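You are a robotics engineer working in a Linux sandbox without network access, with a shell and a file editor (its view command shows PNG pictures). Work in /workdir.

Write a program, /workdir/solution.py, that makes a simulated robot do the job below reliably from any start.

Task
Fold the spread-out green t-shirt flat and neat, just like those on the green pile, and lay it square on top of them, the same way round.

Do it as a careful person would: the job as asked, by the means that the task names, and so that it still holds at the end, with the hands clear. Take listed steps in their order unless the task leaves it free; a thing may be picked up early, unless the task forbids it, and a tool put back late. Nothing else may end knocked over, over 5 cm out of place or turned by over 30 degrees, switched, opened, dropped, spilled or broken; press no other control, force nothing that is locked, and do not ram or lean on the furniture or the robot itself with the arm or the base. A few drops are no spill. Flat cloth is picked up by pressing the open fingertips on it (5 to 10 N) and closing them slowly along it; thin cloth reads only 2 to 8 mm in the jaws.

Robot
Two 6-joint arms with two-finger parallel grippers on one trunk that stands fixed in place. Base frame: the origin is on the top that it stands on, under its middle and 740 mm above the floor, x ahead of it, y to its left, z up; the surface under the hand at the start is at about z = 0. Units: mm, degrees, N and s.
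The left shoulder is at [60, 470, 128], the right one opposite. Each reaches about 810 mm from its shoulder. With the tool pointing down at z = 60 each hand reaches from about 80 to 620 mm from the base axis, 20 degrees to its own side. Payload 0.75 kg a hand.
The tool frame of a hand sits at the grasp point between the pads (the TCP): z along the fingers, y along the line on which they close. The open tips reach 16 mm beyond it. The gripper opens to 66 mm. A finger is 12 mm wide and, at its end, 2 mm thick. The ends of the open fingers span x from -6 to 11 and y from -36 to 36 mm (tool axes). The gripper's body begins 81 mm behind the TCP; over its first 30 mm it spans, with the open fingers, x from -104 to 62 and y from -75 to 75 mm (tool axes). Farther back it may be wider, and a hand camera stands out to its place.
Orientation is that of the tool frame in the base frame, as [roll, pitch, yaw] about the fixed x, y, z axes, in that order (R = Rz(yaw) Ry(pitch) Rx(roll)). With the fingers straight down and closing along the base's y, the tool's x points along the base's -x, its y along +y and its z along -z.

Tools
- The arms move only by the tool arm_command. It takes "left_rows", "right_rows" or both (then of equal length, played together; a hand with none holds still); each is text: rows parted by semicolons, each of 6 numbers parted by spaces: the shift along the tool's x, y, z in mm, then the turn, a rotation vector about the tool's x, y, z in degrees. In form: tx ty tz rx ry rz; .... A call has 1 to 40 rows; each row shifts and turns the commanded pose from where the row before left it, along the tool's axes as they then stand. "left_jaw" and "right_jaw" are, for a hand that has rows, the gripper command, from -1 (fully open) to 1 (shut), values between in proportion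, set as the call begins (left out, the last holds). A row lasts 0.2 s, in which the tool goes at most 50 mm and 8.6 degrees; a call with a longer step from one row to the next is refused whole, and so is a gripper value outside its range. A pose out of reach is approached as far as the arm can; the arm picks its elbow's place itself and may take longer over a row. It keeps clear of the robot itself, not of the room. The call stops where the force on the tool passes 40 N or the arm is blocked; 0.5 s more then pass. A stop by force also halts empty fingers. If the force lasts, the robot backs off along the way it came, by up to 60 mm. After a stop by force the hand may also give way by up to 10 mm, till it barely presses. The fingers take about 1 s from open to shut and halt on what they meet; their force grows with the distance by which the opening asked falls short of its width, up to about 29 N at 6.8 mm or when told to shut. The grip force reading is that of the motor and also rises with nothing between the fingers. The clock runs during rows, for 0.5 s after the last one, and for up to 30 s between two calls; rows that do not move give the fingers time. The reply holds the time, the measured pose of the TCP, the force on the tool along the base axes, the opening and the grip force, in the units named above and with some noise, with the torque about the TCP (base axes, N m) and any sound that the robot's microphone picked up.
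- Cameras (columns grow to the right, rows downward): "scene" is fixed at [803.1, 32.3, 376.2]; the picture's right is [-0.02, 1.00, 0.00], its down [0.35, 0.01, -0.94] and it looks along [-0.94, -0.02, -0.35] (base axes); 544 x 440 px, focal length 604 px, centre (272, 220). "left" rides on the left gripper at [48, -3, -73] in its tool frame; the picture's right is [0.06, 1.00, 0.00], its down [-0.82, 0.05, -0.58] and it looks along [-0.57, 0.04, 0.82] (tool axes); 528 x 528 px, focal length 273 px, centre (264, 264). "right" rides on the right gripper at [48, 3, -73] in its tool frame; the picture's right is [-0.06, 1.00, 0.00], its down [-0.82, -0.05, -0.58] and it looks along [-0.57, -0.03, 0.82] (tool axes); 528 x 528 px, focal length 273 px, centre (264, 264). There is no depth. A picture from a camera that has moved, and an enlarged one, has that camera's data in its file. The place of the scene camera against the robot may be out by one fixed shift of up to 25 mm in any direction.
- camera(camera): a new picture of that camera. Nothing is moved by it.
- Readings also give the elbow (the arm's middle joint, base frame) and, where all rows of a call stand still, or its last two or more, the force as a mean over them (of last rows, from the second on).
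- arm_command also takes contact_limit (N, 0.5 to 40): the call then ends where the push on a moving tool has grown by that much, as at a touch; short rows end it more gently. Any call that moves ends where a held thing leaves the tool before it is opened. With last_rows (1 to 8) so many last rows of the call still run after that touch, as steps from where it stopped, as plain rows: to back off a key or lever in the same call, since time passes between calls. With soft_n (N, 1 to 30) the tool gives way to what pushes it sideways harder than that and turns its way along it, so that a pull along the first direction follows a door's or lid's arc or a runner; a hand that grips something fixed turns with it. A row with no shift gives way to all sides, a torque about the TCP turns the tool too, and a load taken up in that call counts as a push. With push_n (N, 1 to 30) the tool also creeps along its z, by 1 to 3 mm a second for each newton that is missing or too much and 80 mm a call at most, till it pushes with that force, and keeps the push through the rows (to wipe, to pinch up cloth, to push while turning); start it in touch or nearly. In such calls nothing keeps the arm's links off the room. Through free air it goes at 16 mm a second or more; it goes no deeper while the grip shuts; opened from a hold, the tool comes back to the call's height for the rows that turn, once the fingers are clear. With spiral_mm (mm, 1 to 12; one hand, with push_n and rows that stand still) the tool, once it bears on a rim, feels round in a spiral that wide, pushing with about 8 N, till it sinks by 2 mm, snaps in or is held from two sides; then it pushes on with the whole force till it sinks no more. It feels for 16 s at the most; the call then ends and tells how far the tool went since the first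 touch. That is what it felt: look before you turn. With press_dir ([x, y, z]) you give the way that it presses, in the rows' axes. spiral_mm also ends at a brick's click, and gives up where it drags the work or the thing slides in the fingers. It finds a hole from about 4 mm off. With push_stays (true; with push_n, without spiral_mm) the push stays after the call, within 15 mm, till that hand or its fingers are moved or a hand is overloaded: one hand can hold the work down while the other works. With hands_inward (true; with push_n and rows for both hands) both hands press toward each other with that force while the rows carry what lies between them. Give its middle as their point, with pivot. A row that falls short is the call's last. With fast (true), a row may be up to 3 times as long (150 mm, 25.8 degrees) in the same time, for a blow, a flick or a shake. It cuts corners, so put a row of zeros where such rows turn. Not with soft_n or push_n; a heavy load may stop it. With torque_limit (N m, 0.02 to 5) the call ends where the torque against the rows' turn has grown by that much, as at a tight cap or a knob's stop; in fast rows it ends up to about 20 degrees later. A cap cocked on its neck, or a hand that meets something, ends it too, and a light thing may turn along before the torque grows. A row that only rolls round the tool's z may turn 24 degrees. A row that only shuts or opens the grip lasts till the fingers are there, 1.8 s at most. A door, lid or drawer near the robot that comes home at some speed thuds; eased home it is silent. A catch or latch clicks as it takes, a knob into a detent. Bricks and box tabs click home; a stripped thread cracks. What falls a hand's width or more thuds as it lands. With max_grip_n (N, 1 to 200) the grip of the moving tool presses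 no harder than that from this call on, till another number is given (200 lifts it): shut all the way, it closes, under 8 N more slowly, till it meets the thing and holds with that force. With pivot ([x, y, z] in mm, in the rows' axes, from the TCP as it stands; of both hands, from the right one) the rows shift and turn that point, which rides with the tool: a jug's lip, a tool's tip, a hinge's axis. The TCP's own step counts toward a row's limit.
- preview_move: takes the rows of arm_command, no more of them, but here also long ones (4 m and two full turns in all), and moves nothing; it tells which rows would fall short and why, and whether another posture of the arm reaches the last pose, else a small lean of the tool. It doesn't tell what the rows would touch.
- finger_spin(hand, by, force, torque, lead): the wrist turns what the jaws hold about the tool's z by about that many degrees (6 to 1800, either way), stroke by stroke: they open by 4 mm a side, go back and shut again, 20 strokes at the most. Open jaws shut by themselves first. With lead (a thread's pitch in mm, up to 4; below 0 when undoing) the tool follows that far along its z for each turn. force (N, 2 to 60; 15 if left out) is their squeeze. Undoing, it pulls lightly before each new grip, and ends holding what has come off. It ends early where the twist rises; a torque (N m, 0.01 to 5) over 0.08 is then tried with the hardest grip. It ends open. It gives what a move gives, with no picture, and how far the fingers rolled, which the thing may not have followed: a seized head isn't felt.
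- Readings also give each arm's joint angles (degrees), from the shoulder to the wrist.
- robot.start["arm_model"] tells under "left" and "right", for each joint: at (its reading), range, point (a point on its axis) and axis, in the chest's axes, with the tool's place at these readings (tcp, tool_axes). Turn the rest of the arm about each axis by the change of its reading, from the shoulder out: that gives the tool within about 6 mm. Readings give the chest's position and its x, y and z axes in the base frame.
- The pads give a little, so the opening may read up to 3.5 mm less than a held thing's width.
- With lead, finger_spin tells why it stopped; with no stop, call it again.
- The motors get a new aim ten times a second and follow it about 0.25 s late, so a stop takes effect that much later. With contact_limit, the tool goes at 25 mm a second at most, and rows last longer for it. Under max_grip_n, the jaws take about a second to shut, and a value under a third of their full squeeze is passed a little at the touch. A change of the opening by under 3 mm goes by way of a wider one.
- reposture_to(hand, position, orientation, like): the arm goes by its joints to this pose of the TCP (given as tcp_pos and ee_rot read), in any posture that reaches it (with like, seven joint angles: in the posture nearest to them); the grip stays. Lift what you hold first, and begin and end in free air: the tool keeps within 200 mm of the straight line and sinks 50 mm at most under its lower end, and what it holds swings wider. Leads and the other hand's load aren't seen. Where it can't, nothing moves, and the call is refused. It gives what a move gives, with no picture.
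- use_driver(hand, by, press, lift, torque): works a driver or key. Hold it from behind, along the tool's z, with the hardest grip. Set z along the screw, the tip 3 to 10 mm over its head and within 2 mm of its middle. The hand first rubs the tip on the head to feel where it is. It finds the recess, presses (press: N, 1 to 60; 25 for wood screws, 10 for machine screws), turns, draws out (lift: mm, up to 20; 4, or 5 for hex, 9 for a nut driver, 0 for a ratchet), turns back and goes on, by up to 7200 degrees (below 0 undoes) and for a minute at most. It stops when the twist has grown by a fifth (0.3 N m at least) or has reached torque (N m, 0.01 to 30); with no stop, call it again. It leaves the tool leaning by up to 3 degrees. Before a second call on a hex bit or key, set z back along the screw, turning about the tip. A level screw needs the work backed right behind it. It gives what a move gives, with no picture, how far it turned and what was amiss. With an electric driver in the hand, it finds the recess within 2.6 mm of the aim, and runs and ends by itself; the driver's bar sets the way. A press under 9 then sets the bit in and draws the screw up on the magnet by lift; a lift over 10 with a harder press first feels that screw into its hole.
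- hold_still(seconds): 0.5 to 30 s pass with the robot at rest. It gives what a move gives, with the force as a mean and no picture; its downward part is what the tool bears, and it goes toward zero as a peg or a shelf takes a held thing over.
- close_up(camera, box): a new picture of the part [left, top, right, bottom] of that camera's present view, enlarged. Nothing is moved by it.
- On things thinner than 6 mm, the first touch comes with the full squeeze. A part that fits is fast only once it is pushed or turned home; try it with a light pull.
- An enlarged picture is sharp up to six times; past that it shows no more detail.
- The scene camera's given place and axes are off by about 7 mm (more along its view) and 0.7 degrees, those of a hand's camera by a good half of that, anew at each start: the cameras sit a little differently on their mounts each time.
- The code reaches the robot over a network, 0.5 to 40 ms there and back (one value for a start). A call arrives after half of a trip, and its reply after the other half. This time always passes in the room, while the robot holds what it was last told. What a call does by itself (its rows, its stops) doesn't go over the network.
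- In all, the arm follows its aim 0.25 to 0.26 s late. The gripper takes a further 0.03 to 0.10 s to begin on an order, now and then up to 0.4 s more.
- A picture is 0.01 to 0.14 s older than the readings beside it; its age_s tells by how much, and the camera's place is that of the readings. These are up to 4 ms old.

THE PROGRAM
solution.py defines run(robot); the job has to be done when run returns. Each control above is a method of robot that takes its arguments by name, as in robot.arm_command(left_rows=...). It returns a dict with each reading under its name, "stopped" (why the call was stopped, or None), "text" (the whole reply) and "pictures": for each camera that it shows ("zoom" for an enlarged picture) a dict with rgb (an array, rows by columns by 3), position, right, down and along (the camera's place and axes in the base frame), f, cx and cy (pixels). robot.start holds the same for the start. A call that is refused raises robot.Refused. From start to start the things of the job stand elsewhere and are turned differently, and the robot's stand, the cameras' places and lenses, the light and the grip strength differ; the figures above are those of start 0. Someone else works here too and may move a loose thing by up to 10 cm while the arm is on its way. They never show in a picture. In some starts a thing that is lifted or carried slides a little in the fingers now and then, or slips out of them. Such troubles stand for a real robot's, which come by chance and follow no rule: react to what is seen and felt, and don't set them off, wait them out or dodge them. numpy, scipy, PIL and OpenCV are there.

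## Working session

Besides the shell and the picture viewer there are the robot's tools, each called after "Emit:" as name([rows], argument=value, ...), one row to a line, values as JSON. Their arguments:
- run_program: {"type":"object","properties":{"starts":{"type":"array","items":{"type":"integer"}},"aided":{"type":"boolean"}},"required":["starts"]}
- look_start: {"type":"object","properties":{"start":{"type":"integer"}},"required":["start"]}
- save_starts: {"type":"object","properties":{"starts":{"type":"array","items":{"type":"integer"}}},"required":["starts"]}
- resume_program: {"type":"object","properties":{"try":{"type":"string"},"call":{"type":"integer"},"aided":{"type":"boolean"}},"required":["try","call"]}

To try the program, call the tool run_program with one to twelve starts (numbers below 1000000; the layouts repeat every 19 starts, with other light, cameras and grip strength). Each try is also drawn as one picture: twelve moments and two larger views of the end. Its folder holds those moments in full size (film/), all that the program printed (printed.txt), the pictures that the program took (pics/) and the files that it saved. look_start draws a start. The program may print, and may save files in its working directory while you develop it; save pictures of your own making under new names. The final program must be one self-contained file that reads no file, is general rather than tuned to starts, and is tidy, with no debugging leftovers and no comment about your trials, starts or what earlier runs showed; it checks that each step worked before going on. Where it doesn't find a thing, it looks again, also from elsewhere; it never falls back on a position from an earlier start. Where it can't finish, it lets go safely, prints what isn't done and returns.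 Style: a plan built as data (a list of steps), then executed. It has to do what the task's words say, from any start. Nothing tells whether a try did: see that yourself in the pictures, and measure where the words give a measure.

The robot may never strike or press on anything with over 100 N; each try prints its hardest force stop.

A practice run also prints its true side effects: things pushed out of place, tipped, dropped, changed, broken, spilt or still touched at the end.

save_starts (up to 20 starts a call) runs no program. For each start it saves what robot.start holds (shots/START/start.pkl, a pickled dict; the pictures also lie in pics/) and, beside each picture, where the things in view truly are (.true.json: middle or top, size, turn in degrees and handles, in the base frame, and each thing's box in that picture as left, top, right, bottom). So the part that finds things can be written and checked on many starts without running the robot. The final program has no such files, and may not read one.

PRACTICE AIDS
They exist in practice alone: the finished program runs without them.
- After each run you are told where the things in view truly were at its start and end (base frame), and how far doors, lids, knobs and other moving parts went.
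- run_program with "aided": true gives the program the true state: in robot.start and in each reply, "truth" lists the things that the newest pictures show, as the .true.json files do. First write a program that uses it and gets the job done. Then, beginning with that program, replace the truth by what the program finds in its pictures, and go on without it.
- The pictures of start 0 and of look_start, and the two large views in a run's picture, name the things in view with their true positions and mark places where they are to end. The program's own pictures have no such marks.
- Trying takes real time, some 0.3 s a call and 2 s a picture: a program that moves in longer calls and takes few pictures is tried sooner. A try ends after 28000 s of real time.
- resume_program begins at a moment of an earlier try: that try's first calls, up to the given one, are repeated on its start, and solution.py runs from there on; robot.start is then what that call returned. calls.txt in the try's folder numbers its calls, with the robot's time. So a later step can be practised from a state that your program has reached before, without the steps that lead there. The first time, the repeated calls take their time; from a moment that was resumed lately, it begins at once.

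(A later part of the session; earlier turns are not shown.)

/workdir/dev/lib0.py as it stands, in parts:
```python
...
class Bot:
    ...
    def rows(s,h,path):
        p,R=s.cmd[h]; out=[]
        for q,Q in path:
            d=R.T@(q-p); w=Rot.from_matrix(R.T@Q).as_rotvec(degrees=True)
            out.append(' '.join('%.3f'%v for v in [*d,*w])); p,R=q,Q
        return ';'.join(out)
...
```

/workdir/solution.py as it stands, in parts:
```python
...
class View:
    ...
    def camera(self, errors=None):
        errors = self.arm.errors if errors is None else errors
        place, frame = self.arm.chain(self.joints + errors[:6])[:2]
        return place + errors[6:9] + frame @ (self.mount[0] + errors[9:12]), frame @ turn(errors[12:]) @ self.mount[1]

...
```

Emit:
run_program(starts=[343,344,345,347,348,349,350,88120,264733,500011,731905,999001], aided=false)

```text
start 343: the program ran to its end; ended at 329 s after 193 calls; force stops 0; side effects: none; picture: runs/048_start343/film.png
truly, at the start (base frame, mm): green t-shirt middle [282.0, 20.0, 2.0], its own corners (two of the hem, then the upper outer ends) [[21.0, 135.0, 2.0], [90.0, -190.0, 2.0], [446.0, -203.0, 3.0], [342.0, 291.0, 3.0]], the middle of its top edge [481.0, 62.0, 2.0], 100% lying open; folded green t-shirt middle [374.0, 459.0, 52.0], turned 90.0 degrees; folded green t-shirt middle [368.0, 465.0, 31.0], turned 91.0 degrees; folded green t-shirt middle [365.0, 461.0, 10.0], turned 89.0 degrees
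truly, at the end (base frame, mm): green t-shirt middle [377.0, 455.0, 74.0], its own corners (two of the hem, then the upper outer ends) [[284.0, 420.0, 73.0], [288.0, 492.0, 74.0], [360.0, 424.0, 69.0], [345.0, 519.0, 79.0]], the middle of its top edge [272.0, 451.0, 67.0], 26% lying open; folded green t-shirt middle [369.0, 455.0, 52.0], turned 89.0 degrees; folded green t-shirt middle [358.0, 460.0, 31.0], turned 91.0 degrees; folded green t-shirt middle [356.0, 459.0, 10.0], turned 91.0 degrees
The shirt lies folded on the pile.

start 344: the program ran to its end; ended at 331 s after 191 calls; force stops 0; side effects: none; picture: runs/048_start344/film.png
truly, at the start (base frame, mm): green t-shirt middle [284.0, -69.0, 2.0], its own corners (two of the hem, then the upper outer ends) [[53.0, 99.0, 2.0], [52.0, -234.0, 2.0], [397.0, -322.0, 3.0], [400.0, 183.0, 3.0]], the middle of its top edge [487.0, -70.0, 2.0], 100% lying open; folded green t-shirt middle [324.0, 359.0, 52.0], turned 90.0 degrees; folded green t-shirt middle [318.0, 365.0, 31.0], turned 91.0 degrees; folded green t-shirt middle [315.0, 361.0, 10.0], turned 89.0 degrees
truly, at the end (base frame, mm): green t-shirt middle [333.0, 362.0, 74.0], its own corners (two of the hem, then the upper outer ends) [[255.0, 341.0, 71.0], [261.0, 388.0, 71.0], [311.0, 322.0, 71.0], [297.0, 415.0, 77.0]], the middle of its top edge [219.0, 373.0, 64.0], 28% lying open; folded green t-shirt middle [319.0, 358.0, 52.0], turned 89.0 degrees; folded green t-shirt middle [313.0, 364.0, 31.0], turned 90.0 degrees; folded green t-shirt middle [310.0, 363.0, 10.0], turned 90.0 degrees
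The shirt lies folded on the pile.

start 345: the program ran to its end; ended at 337 s after 195 calls; force stops 0; side effects: none; picture: runs/048_start345/film.png
truly, at the start (base frame, mm): green t-shirt middle [264.0, 73.0, 2.0], its own corners (two of the hem, then the upper outer ends) [[13.0, 209.0, 2.0], [56.0, -122.0, 2.0], [410.0, -163.0, 3.0], [346.0, 338.0, 3.0]], the middle of its top edge [465.0, 98.0, 2.0], 100% lying open; folded green t-shirt middle [324.0, 509.0, 52.0], turned 90.0 degrees; folded green t-shirt middle [315.0, 511.0, 10.0], turned 89.0 degrees
truly, at the end (base frame, mm): green t-shirt middle [335.0, 512.0, 75.0], its own corners (two of the hem, then the upper outer ends) [[257.0, 479.0, 71.0], [243.0, 535.0, 73.0], [322.0, 441.0, 71.0], [296.0, 569.0, 76.0]], the middle of its top edge [222.0, 513.0, 64.0], 26% lying open; folded green t-shirt middle [313.0, 513.0, 52.0], turned 89.0 degrees; folded green t-shirt middle [307.0, 517.0, 31.0], turned 90.0 degrees; folded green t-shirt middle [307.0, 516.0, 10.0], turned 90.0 degrees
The shirt lies folded on the pile.

start 347: the program ran to its end; ended at 330 s after 191 calls; force stops 0; side effects: none; picture: runs/048_start347/film.png
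truly, at the start (base frame, mm): green t-shirt middle [316.0, -49.0, 2.0], its own corners (two of the hem, then the upper outer ends) [[90.0, 124.0, 2.0], [79.0, -208.0, 2.0], [423.0, -305.0, 3.0], [439.0, 199.0, 3.0]], the middle of its top edge [519.0, -56.0, 2.0], 100% lying open; folded green t-shirt middle [374.0, 359.0, 52.0], turned 90.0 degrees; folded green t-shirt middle [368.0, 365.0, 31.0], turned 91.0 degrees; folded green t-shirt middle [365.0, 361.0, 10.0], turned 89.0 degrees
truly, at the end (base frame, mm): green t-shirt middle [382.0, 360.0, 75.0], its own corners (two of the hem, then the upper outer ends) [[314.0, 323.0, 72.0], [306.0, 390.0, 73.0], [396.0, 342.0, 75.0], [344.0, 402.0, 76.0]], the middle of its top edge [262.0, 371.0, 63.0], 27% lying open; folded green t-shirt middle [376.0, 365.0, 52.0], turned 90.0 degrees; folded green t-shirt middle [361.0, 369.0, 31.0], turned 91.0 degrees; folded green t-shirt middle [358.0, 368.0, 10.0], turned 91.0 degrees
The shirt lies folded on the pile.

start 348: the program ran to its end; ended at 328 s after 191 calls; force stops 0; side effects: none; picture: runs/048_start348/film.png
truly, at the start (base frame, mm): green t-shirt middle [320.0, -40.0, 2.0], its own corners (two of the hem, then the upper outer ends) [[80.0, 114.0, 2.0], [98.0, -219.0, 2.0], [449.0, -285.0, 3.0], [421.0, 219.0, 3.0]], the middle of its top edge [523.0, -28.0, 2.0], 100% lying open; folded green t-shirt middle [374.0, 359.0, 52.0], turned 90.0 degrees; folded green t-shirt middle [368.0, 365.0, 31.0], turned 91.0 degrees; folded green t-shirt middle [365.0, 361.0, 10.0], turned 89.0 degrees
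truly, at the end (base frame, mm): green t-shirt middle [386.0, 354.0, 74.0], its own corners (two of the hem, then the upper outer ends) [[293.0, 335.0, 72.0], [307.0, 385.0, 71.0], [379.0, 312.0, 71.0], [363.0, 411.0, 78.0]], the middle of its top edge [274.0, 362.0, 64.0], 27% lying open; folded green t-shirt middle [371.0, 355.0, 52.0], turned 89.0 degrees; folded green t-shirt middle [365.0, 359.0, 31.0], turned 90.0 degrees; folded green t-shirt middle [361.0, 356.0, 10.0], turned 90.0 degrees
The shirt lies folded on the pile.

start 349: the program ran to its end; ended at 325 s after 193 calls; force stops 0; side effects: none; picture: runs/048_start349/film.png
truly, at the start (base frame, mm): green t-shirt middle [297.0, -35.0, 2.0], its own corners (two of the hem, then the upper outer ends) [[64.0, 130.0, 2.0], [67.0, -203.0, 2.0], [414.0, -286.0, 3.0], [410.0, 218.0, 3.0]], the middle of its top edge [500.0, -33.0, 2.0], 100% lying open; folded green t-shirt middle [324.0, 409.0, 52.0], turned 90.0 degrees; folded green t-shirt middle [318.0, 415.0, 31.0], turned 91.0 degrees; folded green t-shirt middle [315.0, 411.0, 10.0], turned 89.0 degrees
truly, at the end (base frame, mm): green t-shirt middle [327.0, 415.0, 75.0], its own corners (two of the hem, then the upper outer ends) [[238.0, 377.0, 73.0], [251.0, 477.0, 76.0], [337.0, 391.0, 71.0], [316.0, 470.0, 81.0]], the middle of its top edge [217.0, 420.0, 64.0], 28% lying open; folded green t-shirt middle [317.0, 413.0, 52.0], turned 90.0 degrees; folded green t-shirt middle [305.0, 418.0, 31.0], turned 91.0 degrees; folded green t-shirt middle [303.0, 417.0, 10.0], turned 91.0 degrees
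The shirt lies folded on the pile.

start 350: the program ran to its end; ended at 327 s after 193 calls; force stops 0; side effects: none; picture: runs/048_start350/film.png
truly, at the start (base frame, mm): green t-shirt middle [314.0, -54.0, 2.0], its own corners (two of the hem, then the upper outer ends) [[71.0, 96.0, 2.0], [95.0, -236.0, 2.0], [447.0, -297.0, 3.0], [411.0, 206.0, 3.0]], the middle of its top edge [516.0, -39.0, 2.0], 100% lying open; folded green t-shirt middle [374.0, 409.0, 52.0], turned 90.0 degrees; folded green t-shirt middle [368.0, 415.0, 31.0], turned 91.0 degrees; folded green t-shirt middle [365.0, 411.0, 10.0], turned 89.0 degrees
truly, at the end (base frame, mm): green t-shirt middle [383.0, 407.0, 75.0], its own corners (two of the hem, then the upper outer ends) [[294.0, 378.0, 72.0], [296.0, 423.0, 72.0], [373.0, 344.0, 75.0], [338.0, 387.0, 75.0]], the middle of its top edge [276.0, 410.0, 64.0], 25% lying open; folded green t-shirt middle [376.0, 409.0, 52.0], turned 90.0 degrees; folded green t-shirt middle [359.0, 412.0, 31.0], turned 91.0 degrees; folded green t-shirt middle [357.0, 413.0, 10.0], turned 91.0 degrees
The shirt lies folded on the pile.

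start 88120: the program ran to its end; ended at 332 s after 193 calls; force stops 0; side effects: none; picture: runs/048_start88120/film.png
truly, at the start (base frame, mm): green t-shirt middle [325.0, -41.0, 2.0], its own corners (two of the hem, then the upper outer ends) [[94.0, 126.0, 2.0], [93.0, -207.0, 2.0], [439.0, -294.0, 3.0], [440.0, 211.0, 3.0]], the middle of its top edge [528.0, -41.0, 2.0], 100% lying open; folded green t-shirt middle [374.0, 409.0, 52.0], turned 90.0 degrees; folded green t-shirt middle [368.0, 415.0, 31.0], turned 91.0 degrees; folded green t-shirt middle [365.0, 411.0, 10.0], turned 89.0 degrees
truly, at the end (base frame, mm): green t-shirt middle [377.0, 411.0, 75.0], its own corners (two of the hem, then the upper outer ends) [[304.0, 381.0, 72.0], [304.0, 452.0, 74.0], [372.0, 388.0, 69.0], [338.0, 466.0, 77.0]], the middle of its top edge [263.0, 420.0, 64.0], 27% lying open; folded green t-shirt middle [371.0, 408.0, 52.0], turned 89.0 degrees; folded green t-shirt middle [357.0, 413.0, 31.0], turned 90.0 degrees; folded green t-shirt middle [355.0, 412.0, 10.0], turned 91.0 degrees
The shirt lies folded on the pile.

start 264733: the program ran to its end; ended at 227 s after 136 calls; force stops 0; side effects: none; picture: runs/048_start264733/film.png
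truly, at the start (base frame, mm): green t-shirt middle [320.0, -40.0, 2.0], its own corners (two of the hem, then the upper outer ends) [[80.0, 114.0, 2.0], [98.0, -219.0, 2.0], [449.0, -285.0, 3.0], [421.0, 219.0, 3.0]], the middle of its top edge [523.0, -28.0, 2.0], 100% lying open; folded green t-shirt middle [374.0, 359.0, 52.0], turned 90.0 degrees; folded green t-shirt middle [368.0, 365.0, 31.0], turned 91.0 degrees; folded green t-shirt middle [365.0, 361.0, 10.0], turned 89.0 degrees
truly, at the end (base frame, mm): green t-shirt middle [304.0, 154.0, 21.0], its own corners (two of the hem, then the upper outer ends) [[381.0, 153.0, 7.0], [332.0, 78.0, 17.0], [343.0, 154.0, 9.0], [309.0, 237.0, 8.0]], the middle of its top edge [382.0, 196.0, 32.0], 22% lying open; folded green t-shirt middle [374.0, 359.0, 52.0], turned 90.0 degrees; folded green t-shirt middle [368.0, 365.0, 31.0], turned 91.0 degrees; folded green t-shirt middle [365.0, 361.0, 10.0], turned 89.0 degrees
While trying to turn the folded shirt sideways: the shirt has been moved.
Gave up, as what was taken for the pile is not the size of a folded shirt. Not done: turn the folded shirt sideways; draw the pile within reach; lay the shirt on the pile; put the pile back; take the hands clear.

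start 500011: the program ran to its end; ended at 331 s after 193 calls; force stops 0; side effects: none; picture: runs/048_start500011/film.png
truly, at the start (base frame, mm): green t-shirt middle [297.0, -35.0, 2.0], its own corners (two of the hem, then the upper outer ends) [[64.0, 130.0, 2.0], [67.0, -203.0, 2.0], [414.0, -286.0, 3.0], [410.0, 218.0, 3.0]], the middle of its top edge [500.0, -33.0, 2.0], 100% lying open; folded green t-shirt middle [324.0, 409.0, 52.0], turned 90.0 degrees; folded green t-shirt middle [318.0, 415.0, 31.0], turned 91.0 degrees; folded green t-shirt middle [315.0, 411.0, 10.0], turned 89.0 degrees
truly, at the end (base frame, mm): green t-shirt middle [322.0, 425.0, 75.0], its own corners (two of the hem, then the upper outer ends) [[241.0, 393.0, 71.0], [243.0, 459.0, 71.0], [313.0, 379.0, 73.0], [313.0, 447.0, 84.0]], the middle of its top edge [207.0, 437.0, 64.0], 28% lying open; folded green t-shirt middle [313.0, 416.0, 52.0], turned 89.0 degrees; folded green t-shirt middle [304.0, 419.0, 31.0], turned 90.0 degrees; folded green t-shirt middle [301.0, 418.0, 10.0], turned 91.0 degrees
The shirt lies folded on the pile.

start 731905: the program ran to its end; ended at 332 s after 191 calls; force stops 0; side effects: none; picture: runs/048_start731905/film.png
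truly, at the start (base frame, mm): green t-shirt middle [320.0, -40.0, 2.0], its own corners (two of the hem, then the upper outer ends) [[80.0, 114.0, 2.0], [98.0, -219.0, 2.0], [449.0, -285.0, 3.0], [421.0, 219.0, 3.0]], the middle of its top edge [523.0, -28.0, 2.0], 100% lying open; folded green t-shirt middle [374.0, 359.0, 52.0], turned 90.0 degrees; folded green t-shirt middle [368.0, 365.0, 31.0], turned 91.0 degrees; folded green t-shirt middle [365.0, 361.0, 10.0], turned 89.0 degrees
truly, at the end (base frame, mm): green t-shirt middle [384.0, 361.0, 74.0], its own corners (two of the hem, then the upper outer ends) [[292.0, 341.0, 72.0], [306.0, 409.0, 71.0], [381.0, 319.0, 71.0], [352.0, 428.0, 78.0]], the middle of its top edge [269.0, 360.0, 64.0], 27% lying open; folded green t-shirt middle [370.0, 361.0, 52.0], turned 90.0 degrees; folded green t-shirt middle [362.0, 365.0, 31.0], turned 91.0 degrees; folded green t-shirt middle [359.0, 365.0, 10.0], turned 91.0 degrees
The shirt lies folded on the pile.

start 999001: the program ran to its end; ended at 338 s after 193 calls; force stops 0; side effects: none; picture: runs/048_start999001/film.png
truly, at the start (base frame, mm): green t-shirt middle [319.0, 12.0, 2.0], its own corners (two of the hem, then the upper outer ends) [[81.0, 170.0, 2.0], [94.0, -163.0, 2.0], [443.0, -236.0, 3.0], [424.0, 269.0, 3.0]], the middle of its top edge [522.0, 20.0, 2.0], 100% lying open; folded green t-shirt middle [374.0, 409.0, 52.0], turned 90.0 degrees; folded green t-shirt middle [368.0, 415.0, 31.0], turned 91.0 degrees; folded green t-shirt middle [365.0, 411.0, 10.0], turned 89.0 degrees
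truly, at the end (base frame, mm): green t-shirt middle [380.0, 412.0, 75.0], its own corners (two of the hem, then the upper outer ends) [[310.0, 384.0, 72.0], [307.0, 439.0, 70.0], [377.0, 379.0, 71.0], [350.0, 466.0, 79.0]], the middle of its top edge [264.0, 419.0, 52.0], 27% lying open; folded green t-shirt middle [382.0, 410.0, 52.0], turned 89.0 degrees; folded green t-shirt middle [360.0, 414.0, 31.0], turned 90.0 degrees; folded green t-shirt middle [358.0, 414.0, 10.0], turned 91.0 degrees
The shirt lies folded on the pile.
```

View /workdir/runs/048_start264733/film.png

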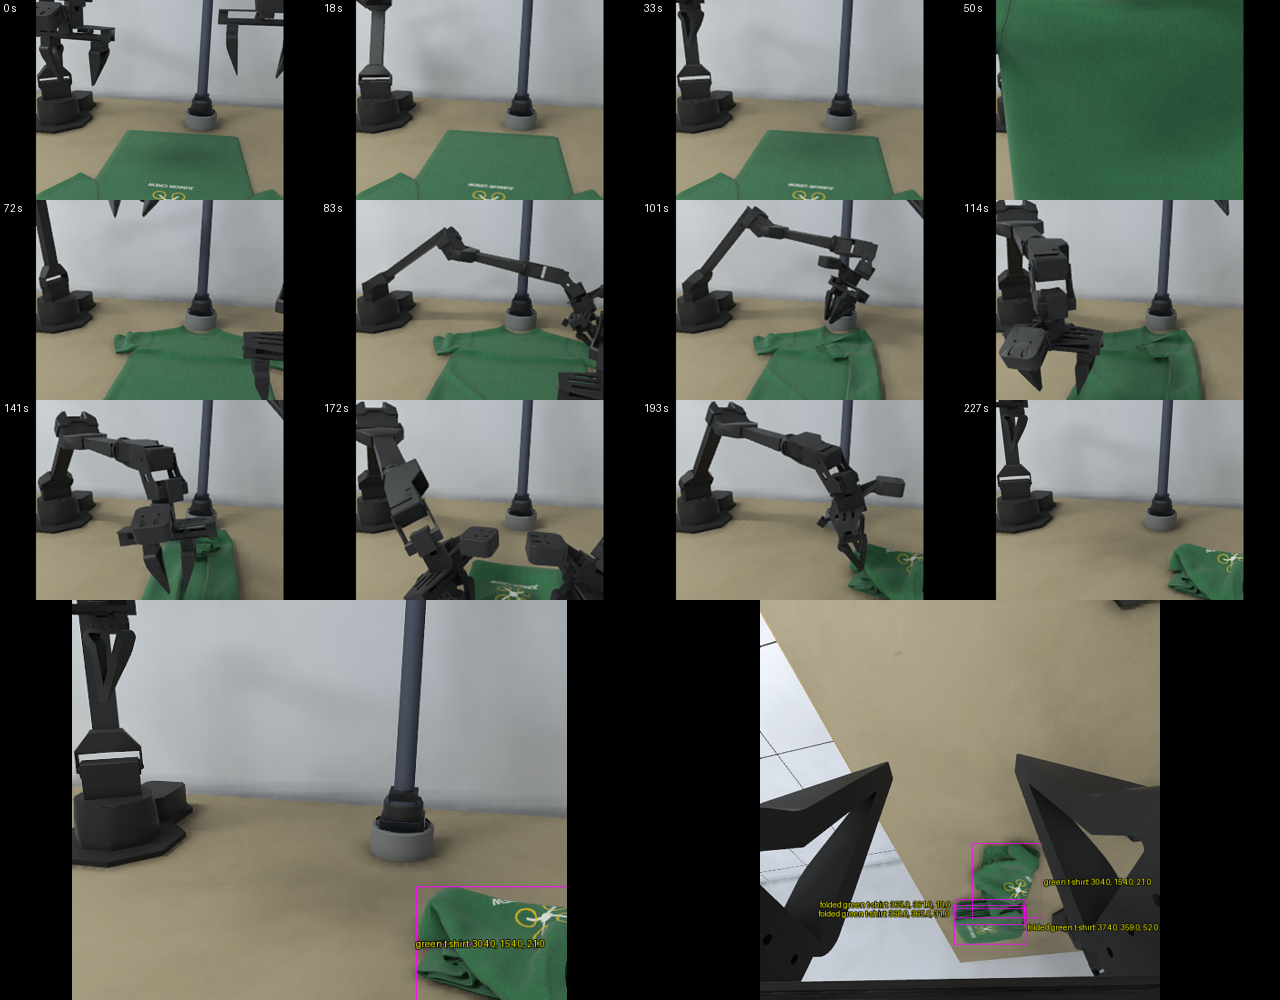

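```bash
cd /workdir && ls runs/048_start264733 runs/048_start264733/pics runs/048_start264733/film | head -150; cut -c1-200 runs/048_start264733/calls.txt | tail -60; ls dev
```

```text
runs/048_start264733:
calls.txt
film
film.png
pics
printed.txt
solution.py

runs/048_start264733/film:
00_0s.png
01_18s.png
02_33s.png
03_50s.png
04_72s.png
05_83s.png
06_101s.png
07_114s.png
08_141s.png
09_172s.png
10_193s.png
11_227s.png

runs/048_start264733/pics:
000_left.json
000_left.png
000_right.json
000_right.png
000_scene.json
000_scene.png
002_left.json
002_left.png
003_right.json
003_right.png
006_left.json
006_left.png
007_right.json
007_right.png
009_left.json
009_left.png
010_right.json
010_right.png
013_left.json
013_left.png
014_right.json
014_right.png
016_left.json
016_left.png
017_right.json
017_right.png
020_left.json
020_left.png
021_right.json
021_right.png
024_left.json
024_left.png
026_left.json
026_left.png
029_left.json
029_left.png
031_left.json
031_left.png
032_right.json
032_right.png
052_left.json
052_left.png
053_right.json
053_right.png
055_left.json
055_left.png
056_right.json
056_right.png
060_left.json
060_left.png
061_right.json
061_right.png
080_left.json
080_left.png
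081_right.json
081_right.png
083_left.json
083_left.png
084_right.json
084_right.png
088_right.json
088_right.png
089_left.json
089_left.png
105_left.json
105_left.png
106_right.json
106_right.png
108_left.json
108_left.png
109_right.json
109_right.png
114_left.json
114_left.png
115_right.json
115_right.png
130_left.json
130_left.png
131_right.json
131_right.png
134_left.json
134_left.png
135_right.json
135_right.png
139_left.json
139_left.png
143_left.json
143_left.png
145_left.json
145_left.png
148_left.json
148_left.png
150_left.json
150_left.png
152_left.json
152_left.png
154_left.json
154_left.png
157_left.json
157_left.png
159_left.json
159_left.png
161_left.json
161_left.png
77 126.9 s arm_command
78 128.6 s arm_command
79 132.2 s arm_command
80 133.1 s arm_command
81 134.2 s arm_command
82 140.5 s arm_command
83 145.7 s arm_command
84 145.7 s camera
85 145.8 s camera
86 147.4 s arm_command
87 147.4 s camera
88 147.4 s camera
89 151.0 s arm_command
90 153.6 s arm_command
91 156.1 s arm_command
92 156.2 s camera
93 156.2 s camera
94 157.6 s arm_command
95 158.5 s arm_command
96 160.2 s arm_command
97 161.8 s arm_command
98 163.5 s arm_command
99 165.0 s arm_command
100 167.2 s arm_command
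101 171.5 s arm_command
102 172.5 s arm_command
103 173.6 s arm_command
104 176.0 s arm_command
105 179.2 s arm_command
106 179.3 s camera
107 179.3 s camera
108 180.8 s arm_command
109 180.8 s camera
110 180.8 s camera
111 189.0 s arm_command
112 192.5 s arm_command
113 192.5 s camera
114 193.3 s arm_command
115 194.0 s arm_command
116 196.7 s arm_command
117 196.8 s camera
118 198.4 s arm_command
119 198.5 s camera
120 204.2 s arm_command
121 204.2 s camera
122 206.4 s arm_command
123 206.4 s camera
124 208.1 s arm_command
125 208.2 s camera
126 213.7 s arm_command
127 213.7 s camera
128 215.9 s arm_command
129 215.9 s camera
130 217.6 s arm_command
131 217.7 s camera
132 223.2 s arm_command
133 223.2 s camera
134 224.5 s arm_command
135 225.2 s arm_command
136 227.1 s arm_command
build.sh
check.sh
clear.py
cmp.py
core.py
core_v1.py
core_v2.py
core_v3.py
devlog.py
dry.py
ends.py
exp.py
final.sh
final_ends.py
final_exact.py
final_measure.py
final_measure2.py
final_replay.py
final_v1.py
final_v2.py
final_v3.py
fit1.py
fit2.py
flaps.py
grips.py
lag.py
lag2.py
layers.py
lib0.py
limits.py
looks.py
mont.py
ortho.py
overlay.py
path.py
push.py
replay.py
search1.py
search2.py
see.py
set.sh
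shots.py
skew.py
skew2.py
stat.py
steps.py
steps_v10.py
steps_v11.py
steps_v12.py
steps_v13.py
steps_v14.py
steps_v2.py
steps_v3.py
steps_v4.py
steps_v5.py
steps_v6.py
steps_v7.py
steps_v8.py
steps_v9.py
t_over.py
t_pile.py
t_print.py
t_top.py
tops.py
views.pkl
views.py
vis.py
```

```bash
cd /workdir && python3 - <<'E'
import cv2, numpy as np
d='runs/048_start264733/pics/'
names=['114_left','115_right','130_left','131_right','134_left','135_right','139_left','143_left','145_left']
ims=[]
for n in names:
    im=cv2.imread(d+n+'.png'); cv2.putText(im,n,(10,25),0,0.8,(0,0,255),2); ims.append(im)
cv2.imwrite('pics/t.png',np.vstack([np.hstack(ims[i:i+3]) for i in (0,3,6)]))
E
cat dev/final.sh dev/build.sh dev/check.sh dev/set.sh; cat dev/devlog.py | head -80
```

```text
cd /workdir/dev; cat core.py steps.py | grep -vE '^\s*(note|scene|profile)\(' > ../solution.py
cd /workdir/dev; cat core.py steps.py devlog.py exp.py > ../solution.py
sh /workdir/dev/build.sh; cd /workdir; python3 dev/dry.py "$@" | tee /tmp/o; for d in $(grep -o '/tmp/tmp[^ ]*' /tmp/o); do python3 dev/clear.py $d | tr ";" "\n" | awk "\$NF<25 || \$3<50" | tr "\n" ";"; echo; done
cd /workdir/dev; sed -i "s/^    return .*/    return dict($1)/" exp.py; sh build.sh; date +%T


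import os, re, time, pickle, traceback
np.set_printoptions(linewidth=200, suppress=True, precision=1)
START = int(os.getcwd().split('start')[-1].split('_')[0]) if 'start' in os.getcwd() else -1
SPY = None
def freeze(o):
    if type(o).__name__ in ('Frame', 'Pile'): return ('OBJ', type(o).__name__, {k: freeze(v) for k, v in vars(o).items()})
    return o
def thaw(o):
    if isinstance(o, tuple) and len(o) == 3 and isinstance(o[0], str) and o[0] == 'OBJ':
        x = object.__new__(globals()[o[1]]); vars(x).update({k: thaw(v) for k, v in o[2].items()}); return x
    return o
class Spy:
    def __init__(s, robot):
        s.r = robot; s.start = robot.start; s.Refused = robot.Refused; s.log = []; s.hands = None; s.n = 0; s.t0 = time.time(); s.states = {}; s.state = None
        if robot.start.get('t', 0) > 0:
            L = pickle.load(open(f'/workdir/runs/{RESUME[0]}_start{START}/log.pkl', 'rb')); s.start = L['start']; s.state = L['states'][RESUME[1]]
            s.n = s.state['n']; s.log = L['log'][:s.n]
    def __getattr__(s, name):
        def call(**kw):
            r = getattr(s.r, name)(**kw); s.n += 1
            s.log.append((name, kw, dict(r), {h: q.copy() for h, q in s.hands.aim.items()} if s.hands else None))
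            return r
        return call
    def save(s, **extra):
        pickle.dump(dict(start=dict(s.start), log=s.log, states=s.states, **extra), open('log.pkl', 'wb'))
def note(hands, text):
    line = f"[{SPY.n}] {text} "
    if hands:
        r = hands.reading; line += f"t={r['t']}"
        for h in HANDS:
            if hands.tip(h)[0][2] < 250 or 'up' in text: line += f" | {h[0]} {hands.tip(h)[0]} aim {hands.aimed_tip(h)[0]} Fz {r[h+'_contact_force'][2]} w {r[h+'_width']}"
    if 'LOOK' in text:
        for t in SPY.log[-1][2].get('truth') or []:
            if 'own_corners' in t: line += f" TRUE top {t['top_z']} mid {t['centre']} neck {t['neck']} own {t['own_corners']} corners {t['corners']}".replace('.0', '')
        tr = SPY.log[-1][2].get('truth') or []; sh = [t for t in tr if 'own_corners' in t]; pl = [t for t in tr if 'size' in t]
        if sh and pl and sh[0]['centre'][2] > 45:
            p = max(pl, key=lambda t: t['centre'][2]); f = Frame(p['centre'][:2], (p['yaw'] + 180) % 180 - 90); t = sh[0]
            line = f"[{SPY.n}] {text} ONPILE top {t['top_z']} pile {p['centre'][:2]} {f.angle} neck {f.local(t['neck']).round()} corners {f.local(t['corners']).round().tolist()} hem {f.local(t['own_corners'][:2]).round().tolist()}".replace('.0', '').replace(', ', ' ')
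    with open('notes.txt', 'a') as f: f.write(' '.join(line.split()).replace('[ ', '[') + ' \n')
def scene(hands, name):
    rgb = hands.robot.camera(camera='scene')['pictures']['scene']['rgb']; cv2.imwrite('s_' + name + '.png', rgb[..., ::-1])
def shot(hands, name, hand='right'):
    rgb = hands.robot.camera(camera=hand)['pictures'][hand]['rgb']; cv2.imwrite('s_' + name + '.png', rgb[..., ::-1])
def profile(job, name):
    c = job.pile.frame.origin; side = 1 if c[1] > 300 else -1
    job.hands.travel({'left': (at(c - [0, side * 260], 230), tool(side * 90, (0, side * 30)))})
    job.hands.travel({'left': (at(c - [0, side * 240], 130), tool(side * 90, (0, side * 30)))})
    rgb = job.hands.robot.close_up(camera='left', box=[144, 144, 384, 384])['pictures']['zoom']['rgb']; cv2.imwrite('s_' + name + '.png', rgb[..., ::-1])
    job.hands.travel({'left': (at(c - [0, side * 260], 230), tool(side * 90, (0, side * 30)))})
_run, _perform, _Hands = run, perform, Hands
def run(robot):
    global SPY, Hands, perform
    SPY = Spy(robot); hands = SPY.hands = _Hands(SPY); Hands = lambda robot: hands
    globals().update(variant(START)); note(None, f'T {variant(START)}')
    def perform(job, step, troubles):
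        k = PLAN.index(step)
        if SPY.state:
            if k < RESUME[1]: return
            s = SPY.state; SPY.state = None; hands.aim = s['aim']; hands.reading = s['reading']; vars(job).update({k: thaw(v) for k, v in s['job'].items()})
            for h in HANDS: hands.arms[h].errors = s['errors'][h]
        SPY.states[k] = dict(n=SPY.n, aim=dict(hands.aim), reading=dict(hands.reading), errors={h: hands.arms[h].errors for h in HANDS},
                             job={k: freeze(v) for k, v in vars(job).items() if k != 'hands'})
        note(None, f'STEP {k}')
        try: _perform(job, step, troubles)
        except troubles as e: note(hands, f'TROUBLE {e}'); raise
    try: _run(SPY)
    except Exception: print(traceback.format_exc()[-600:])
    finally: SPY.save(errors={h: hands.arms[h].errors for h in HANDS})
```

View /workdir/pics/t.png

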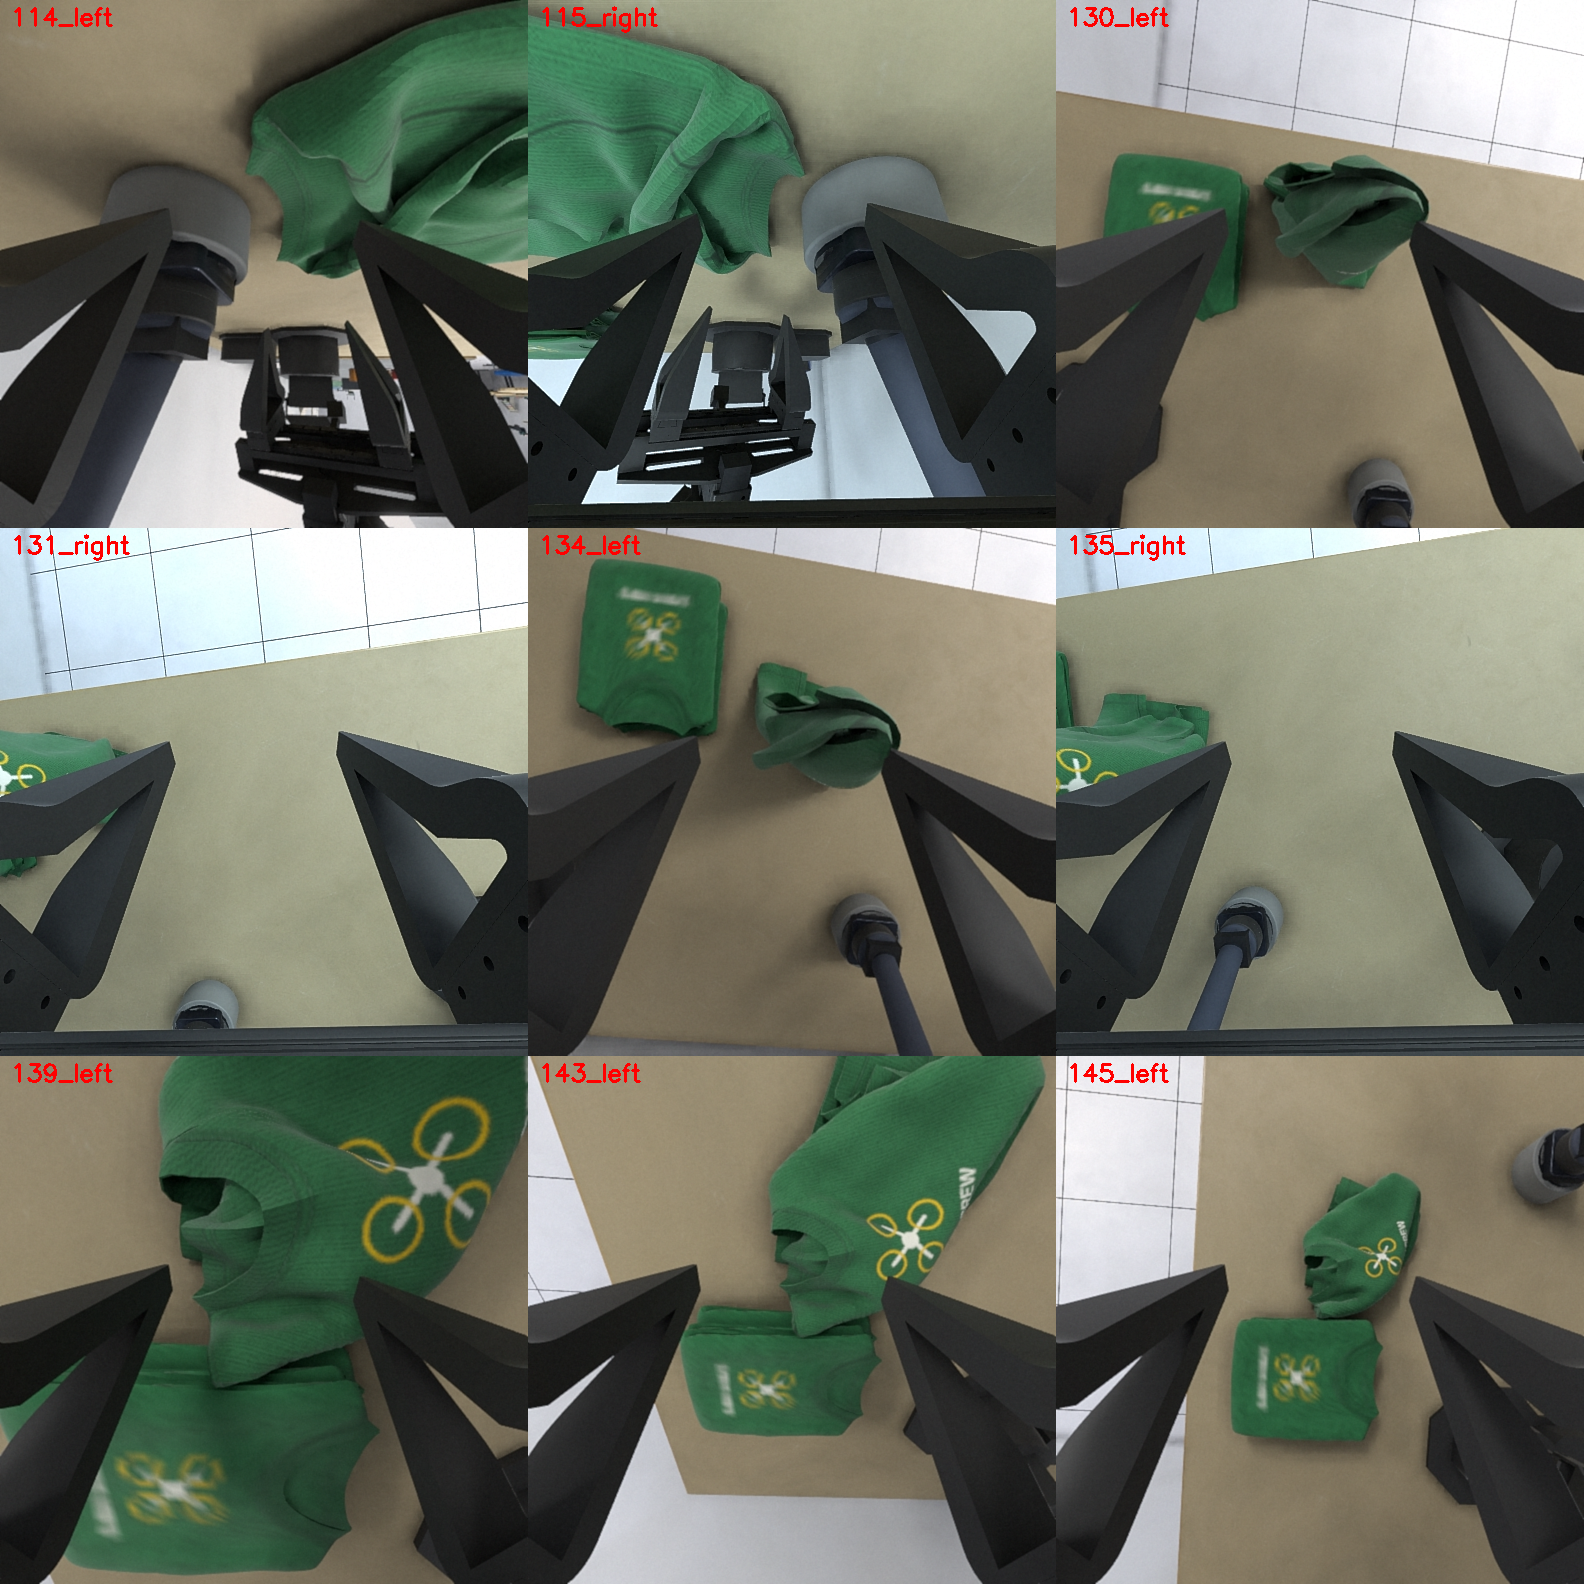

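```bash
cd /workdir && python3 dev/final_measure2.py 048 2>&1 | tail -16; python3 dev/final_measure.py 048 2>&1 | tail -14 && cp pics/t.png pics/t_m1.png; cat dev/exp.py; cat dev/final_replay.py; grep -n "note(\|scene(\|profile(" dev/core.py dev/steps.py | head -50
```

```text
start | pile box | beyond it: rear collar left right | growth in width | width at rear, middle, shoulders
/workdir/runs/048_start264733 not enough values to unpack (expected 2, got 1)
    343 | 226 185 | [ 5 -4  1  5] | 6 | [176 184 192] pile 185
    344 | 228 186 | [15  1 10  0] | 10 | [183 190 196] pile 186
    345 | 218 179 | [16 -8  1  8] | 9 | [172 180 188] pile 179
    347 | 227 185 | [ 9  5 -1  6] | 5 | [180 185 190] pile 185
    348 | 214 176 | [13 -5 -1  7] | 6 | [175 175 175] pile 176
    349 | 219 177 | [ 7 -4  3  4] | 7 | [174 183 182] pile 177
    350 | 225 178 | [ 8 -4 -1  1] | 0 | [172 175 178] pile 178
 500011 | 214 176 | [ 7  3 14  1] | 15 | [175 183 190] pile 176
 731905 | 218 177 | [12 -2 10  2] | 12 | [174 183 188] pile 177
  88120 | 221 179 | [ 9 -1  1  7] | 8 | [173 180 187] pile 178
 999001 | 219 179 | [11 -3 -1  5] | 4 | [171 177 182] pile 179
mean [ 10.2  -2.    3.3   4.2   7.5 175.  181.4 186.2 179.6] sd [3.4 3.6 5.2 2.7 3.9 3.4 4.3 6.  3.6]
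start | pile LxW | shirt LxW | top z | turn | edge offsets out(+) rear, collar, left, right | farthest point beyond pile edge | beyond own edge
Traceback (most recent call last):
  File "/workdir/dev/final_measure.py", line 44, in <module>
    before,after=trios[-2],trios[-1]
                 ~~~~~^^^^
IndexError: list index out of range
RESUME = ('038', 8)
def variant(start):
    return dict(X=0)
"""Rebuilds the program's views from a try's saved pictures (camera places as given, no calibration)."""
import sys,glob,json,os,cv2,numpy as np,importlib.util
spec=importlib.util.spec_from_file_location('S',os.environ.get('SOL','/workdir/solution.py')); S=importlib.util.module_from_spec(spec); spec.loader.exec_module(S)
class FView(S.View):
    def __init__(s,p):
        j=json.load(open(p)); s.name=os.path.basename(p); s.j=j
        s.rgb=cv2.imread(p[:-5]+'.png')[...,::-1].copy(); s.focal=j['f']; s.middle=np.array([j['cx'],j['cy']])
        s.pose=np.array(j['position']),S.Rotation.from_matrix(np.c_[j['right'],j['down'],j['along']]).as_matrix()
        red,green,blue=cv2.split(cv2.GaussianBlur(s.rgb.astype(np.float32),(0,0),0.8))
        s.cloth=((green-red)>0.11*(green+red+20))&(green>blue)
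        s.print=s.enclosed()&(red>0.62*green)&(red>0.8*np.median(np.r_[green[s.cloth],255]))
        s.hidden=np.zeros(s.cloth.shape,np.uint8)
    def camera(s,errors=None): return s.pose
def trios(r):
    P=sorted(glob.glob(r+'/pics/*_left.json')); J=[json.load(open(p)) for p in P]
    return [[FView(p) for p in P[i:i+3]] for i in range(len(P)-2) if J[i]['along'][1]<-0.4 and J[i+1]['along'][2]<-0.97 and J[i+2]['along'][2]<-0.97 and J[i]['position'][1]>300][-2:]
def align(T,z):
    """Shifts the cameras so that they agree on the print's drone at height z."""
    cs=[]
    for v in T:
        r,g,b=np.moveaxis(np.float32(v.rgb),-1,0); px=np.argwhere(v.print&(b<0.72*r))[:,::-1]+0.5; p=v.on_plane(px,z)
        p=p[np.linalg.norm(p-np.median(p,0),axis=1)<55]; cs.append((np.percentile(p,2,0)+np.percentile(p,98,0))/2)
    return [np.r_[np.mean(cs[1:],0)-c,0] for c in cs],np.mean(cs[1:],0)
if __name__=='__main__':
  for r in sorted(sum((glob.glob(f'/workdir/runs/{a}_start*') for a in sys.argv[1:]),[])):
    b,a=trios(r); sh,c=align(b,60)
    for T in (b,a):
        for v,d in zip(T,sh): v.pose=(v.pose[0]+d,v.pose[1])
    near=c-[20,0]
    try: P=S.Pile(b,near,None); L=S.Pile(a,near,P)
    except S.Trouble as t: print(r[-6:],t); continue
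    print(r.split('start')[1],'top',P.top,L.top,'n',len(P.print),len(L.print),'pile print',P.frame.local(P.print).mean(0).round(),'shift',(P.frame.local(L.print).mean(0)-P.frame.local(P.print).mean(0)).round(),
      'turn %.1f'%S.heading(P.frame.axes@L.frame.axes[0]),'origin',P.frame.local(L.frame.origin).round(),'size %.0f %.0f -> %.0f %.0f'%(P.length,P.width,L.length,L.width))
dev/steps.py:125:        note(None, f"pile {self.frame.origin} {self.frame.angle:.1f} {self.length:.0f} {self.width:.0f} {self.top}")
dev/steps.py:185:    note(None, f"sighted {view.arm.hand} n {len(close)} miss {np.median(cKDTree(points).query(known)[0]):.1f} shift {np.median(close) if len(close) else 99:.1f}")
dev/steps.py:220:    note(hands, "shut")
dev/steps.py:270:    note(hands, "down")
dev/steps.py:425:        note(None, f"again {np.percentile(np.abs(edge_distance(frame.local(outline), shape)), [50, 80, 95])}")
dev/steps.py:436:    note(job.hands, f"fits {fits}")
dev/steps.py:482:    note(job.hands, "LOOK flipped")
dev/steps.py:486:    note(None, f"face down {body.origin} {body.angle:.1f} miss {np.percentile(np.abs(edge_distance(local, shape)), [50, 80, 95])}")
dev/steps.py:520:    note(job.hands, "LOOK side0" if hand == "left" else "LOOK side1")
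dev/steps.py:522:    note(None, f"slid {job.frame.local(frame.origin)} {frame.angle - job.frame.angle:.1f} over {(side * frame.local(outline)[:, 1]).max():.0f} edges {[[round(s * edge_at(frame.local(outline), (u, 0), (0, s))[1]) for u in range(40, 400, 54)] for s in (1, -1)]}")
dev/steps.py:552:    note(job.hands, "LOOK bundle" if level < 13 else "LOOK turned")
dev/steps.py:553:    note(None, f"size {np.ptp(frame.local(outline), axis=0)} mid {frame.local(middle_of(outline))}")
dev/steps.py:635:    scene(hands, 'h2')
dev/steps.py:637:    scene(hands, 'h3')
dev/steps.py:646:    note(job.hands, "LOOK laid")
dev/steps.py:647:    profile(job, "laid")
dev/steps.py:649:    note(None, f"END height {laid.top - pile.top} print shift {shift}")
dev/steps.py:663:    note(job.hands, "LOOK end")
dev/steps.py:702:            note(job.hands, f"RETRY {trouble}")
```

View /workdir/pics/t_m1.png

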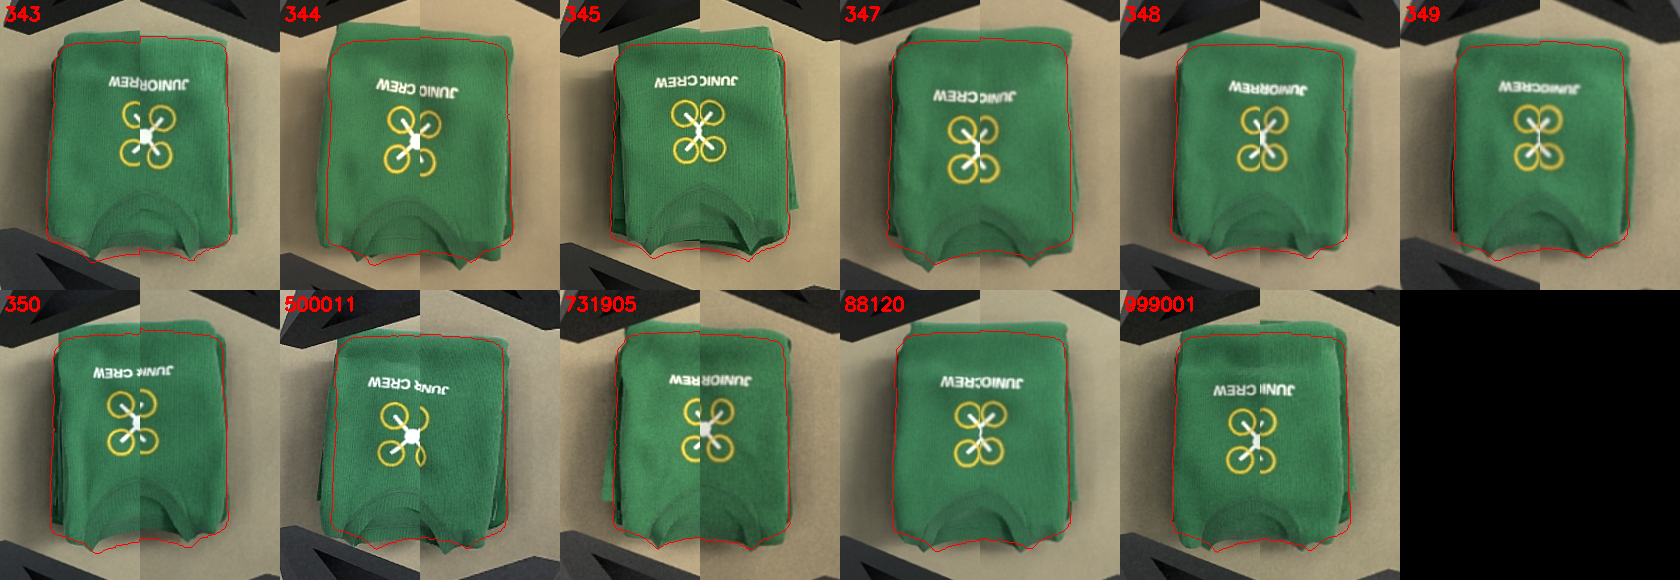

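```bash
cd /workdir && cat > dev/cling_lib.py <<'E'
import numpy as np, cv2
from scipy.spatial.transform import Rotation
class X:
    def __init__(s, robot): s.r=robot; s.rd=robot.start; s.k=0
    def R(s,h): return Rotation.from_euler('xyz', s.rd[h+'_ee_rot'], degrees=True).as_matrix()
    def go(s, h, *steps, **kw):
        R=s.R(h); rows=[]
        for st in steps:
            st=np.r_[st,0,0,0][:6]; rows.append(' '.join('%.2f'%v for v in np.r_[R.T@st[:3],R.T@st[3:]]))
            R=Rotation.from_rotvec(st[3:],degrees=True).as_matrix()@R
        s.rd=s.r.arm_command(**{h+'_rows':';'.join(rows)},**kw)
    def look(s,name,h='left'):
        print(name,s.rd[h+'_tcp_pos'],s.rd[h+'_ee_rot'],s.rd[h+'_width'],s.rd[h+'_contact_force'])
        a=s.r.camera(camera=h)['pictures'][h]['rgb']; b=s.r.camera(camera='scene')['pictures']['scene']['rgb']
        im=np.ascontiguousarray(np.hstack([a[44:484],b])[...,::-1]); cv2.putText(im,name,(10,25),0,0.8,(0,0,255),2)
        cv2.imwrite('x%02d.png'%s.k,im); s.k+=1
E
cat dev/cling_lib.py > solution.py; cat >> solution.py <<'E'
def run(robot):
    x=X(robot)
    x.look('lifted'); x.look('lifted R','right')
    z=robot.close_up(camera='left',box=[180,140,350,310])['pictures']['zoom']['rgb']; cv2.imwrite('zoom.png',z[...,::-1])
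    x.go('left',[0,0,0],left_jaw=-1); x.look('open')
    z=robot.close_up(camera='left',box=[270,140,440,310])['pictures']['zoom']['rgb']; cv2.imwrite('zoom2.png',z[...,::-1])
    x.go('left',[0,0,20],[0,0,20]); x.look('up40')
E
cat > dev/xs.py <<'E'
import sys,glob,cv2,numpy as np
d=sorted(glob.glob('/workdir/runs/*'))[-1] if len(sys.argv)<2 else sys.argv[1]
ims=[cv2.imread(p) for p in sorted(glob.glob(d+'/x*.png'))]
if len(ims)%2: ims.append(ims[0]*0)
im=np.vstack([np.hstack(ims[i:i+2]) for i in range(0,len(ims),2)]); im=cv2.resize(im,None,fx=0.8,fy=0.8,interpolation=cv2.INTER_AREA)
cv2.imwrite('/workdir/pics/t.png',im); print(d,im.shape)
E
```

```text
(no output)
```

Emit:
resume_program(try="048_start264733", call=103, aided=true)

```text
start 264733: the program ran to its end; ended at 177 s after 12 calls; force stops 0; side effects: ct tee is still touched; picture: runs/049_start264733/film.png
truly, at the start (base frame, mm): green t-shirt middle [320.0, -40.0, 2.0], its own corners (two of the hem, then the upper outer ends) [[80.0, 114.0, 2.0], [98.0, -219.0, 2.0], [449.0, -285.0, 3.0], [421.0, 219.0, 3.0]], the middle of its top edge [523.0, -28.0, 2.0], 100% lying open; folded green t-shirt middle [374.0, 359.0, 52.0], turned 90.0 degrees; folded green t-shirt middle [368.0, 365.0, 31.0], turned 91.0 degrees; folded green t-shirt middle [365.0, 361.0, 10.0], turned 89.0 degrees
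truly, at the end (base frame, mm): green t-shirt middle [428.0, 14.0, 25.0], its own corners (two of the hem, then the upper outer ends) [[489.0, 37.0, 15.0], [481.0, -21.0, 12.0], [399.0, 17.0, 20.0], [529.0, 18.0, 6.0]], the middle of its top edge [547.0, 2.0, 33.0], 29% lying open
lifted [519.4, 80.3, 90.7] [-177.8, 25.5, 103.7] 24.1 [1.7, -1.7, -4.8]
lifted R [511.2, -54.5, 94.2] [177.3, 30.3, -103.3] 23.8 [0.9, 0.7, -4.8]
open [519.2, 80.5, 91.2] [-177.8, 25.6, 103.5] 66.0 [1.7, -0.9, 1.0]
up40 [518.7, 79.2, 130.7] [-177.7, 25.8, 103.3] 66.0 [0.4, -1.7, -5.0]
```

```bash
cd /workdir && python3 dev/xs.py && python3 -c "
import cv2,numpy as np
d='runs/049_start264733/'; cv2.imwrite('pics/t2.png',np.hstack([cv2.imread(d+'zoom.png'),cv2.imread(d+'zoom2.png')]))"
```

```text
/workdir/runs/049_start264733 (704, 1715, 3)
```

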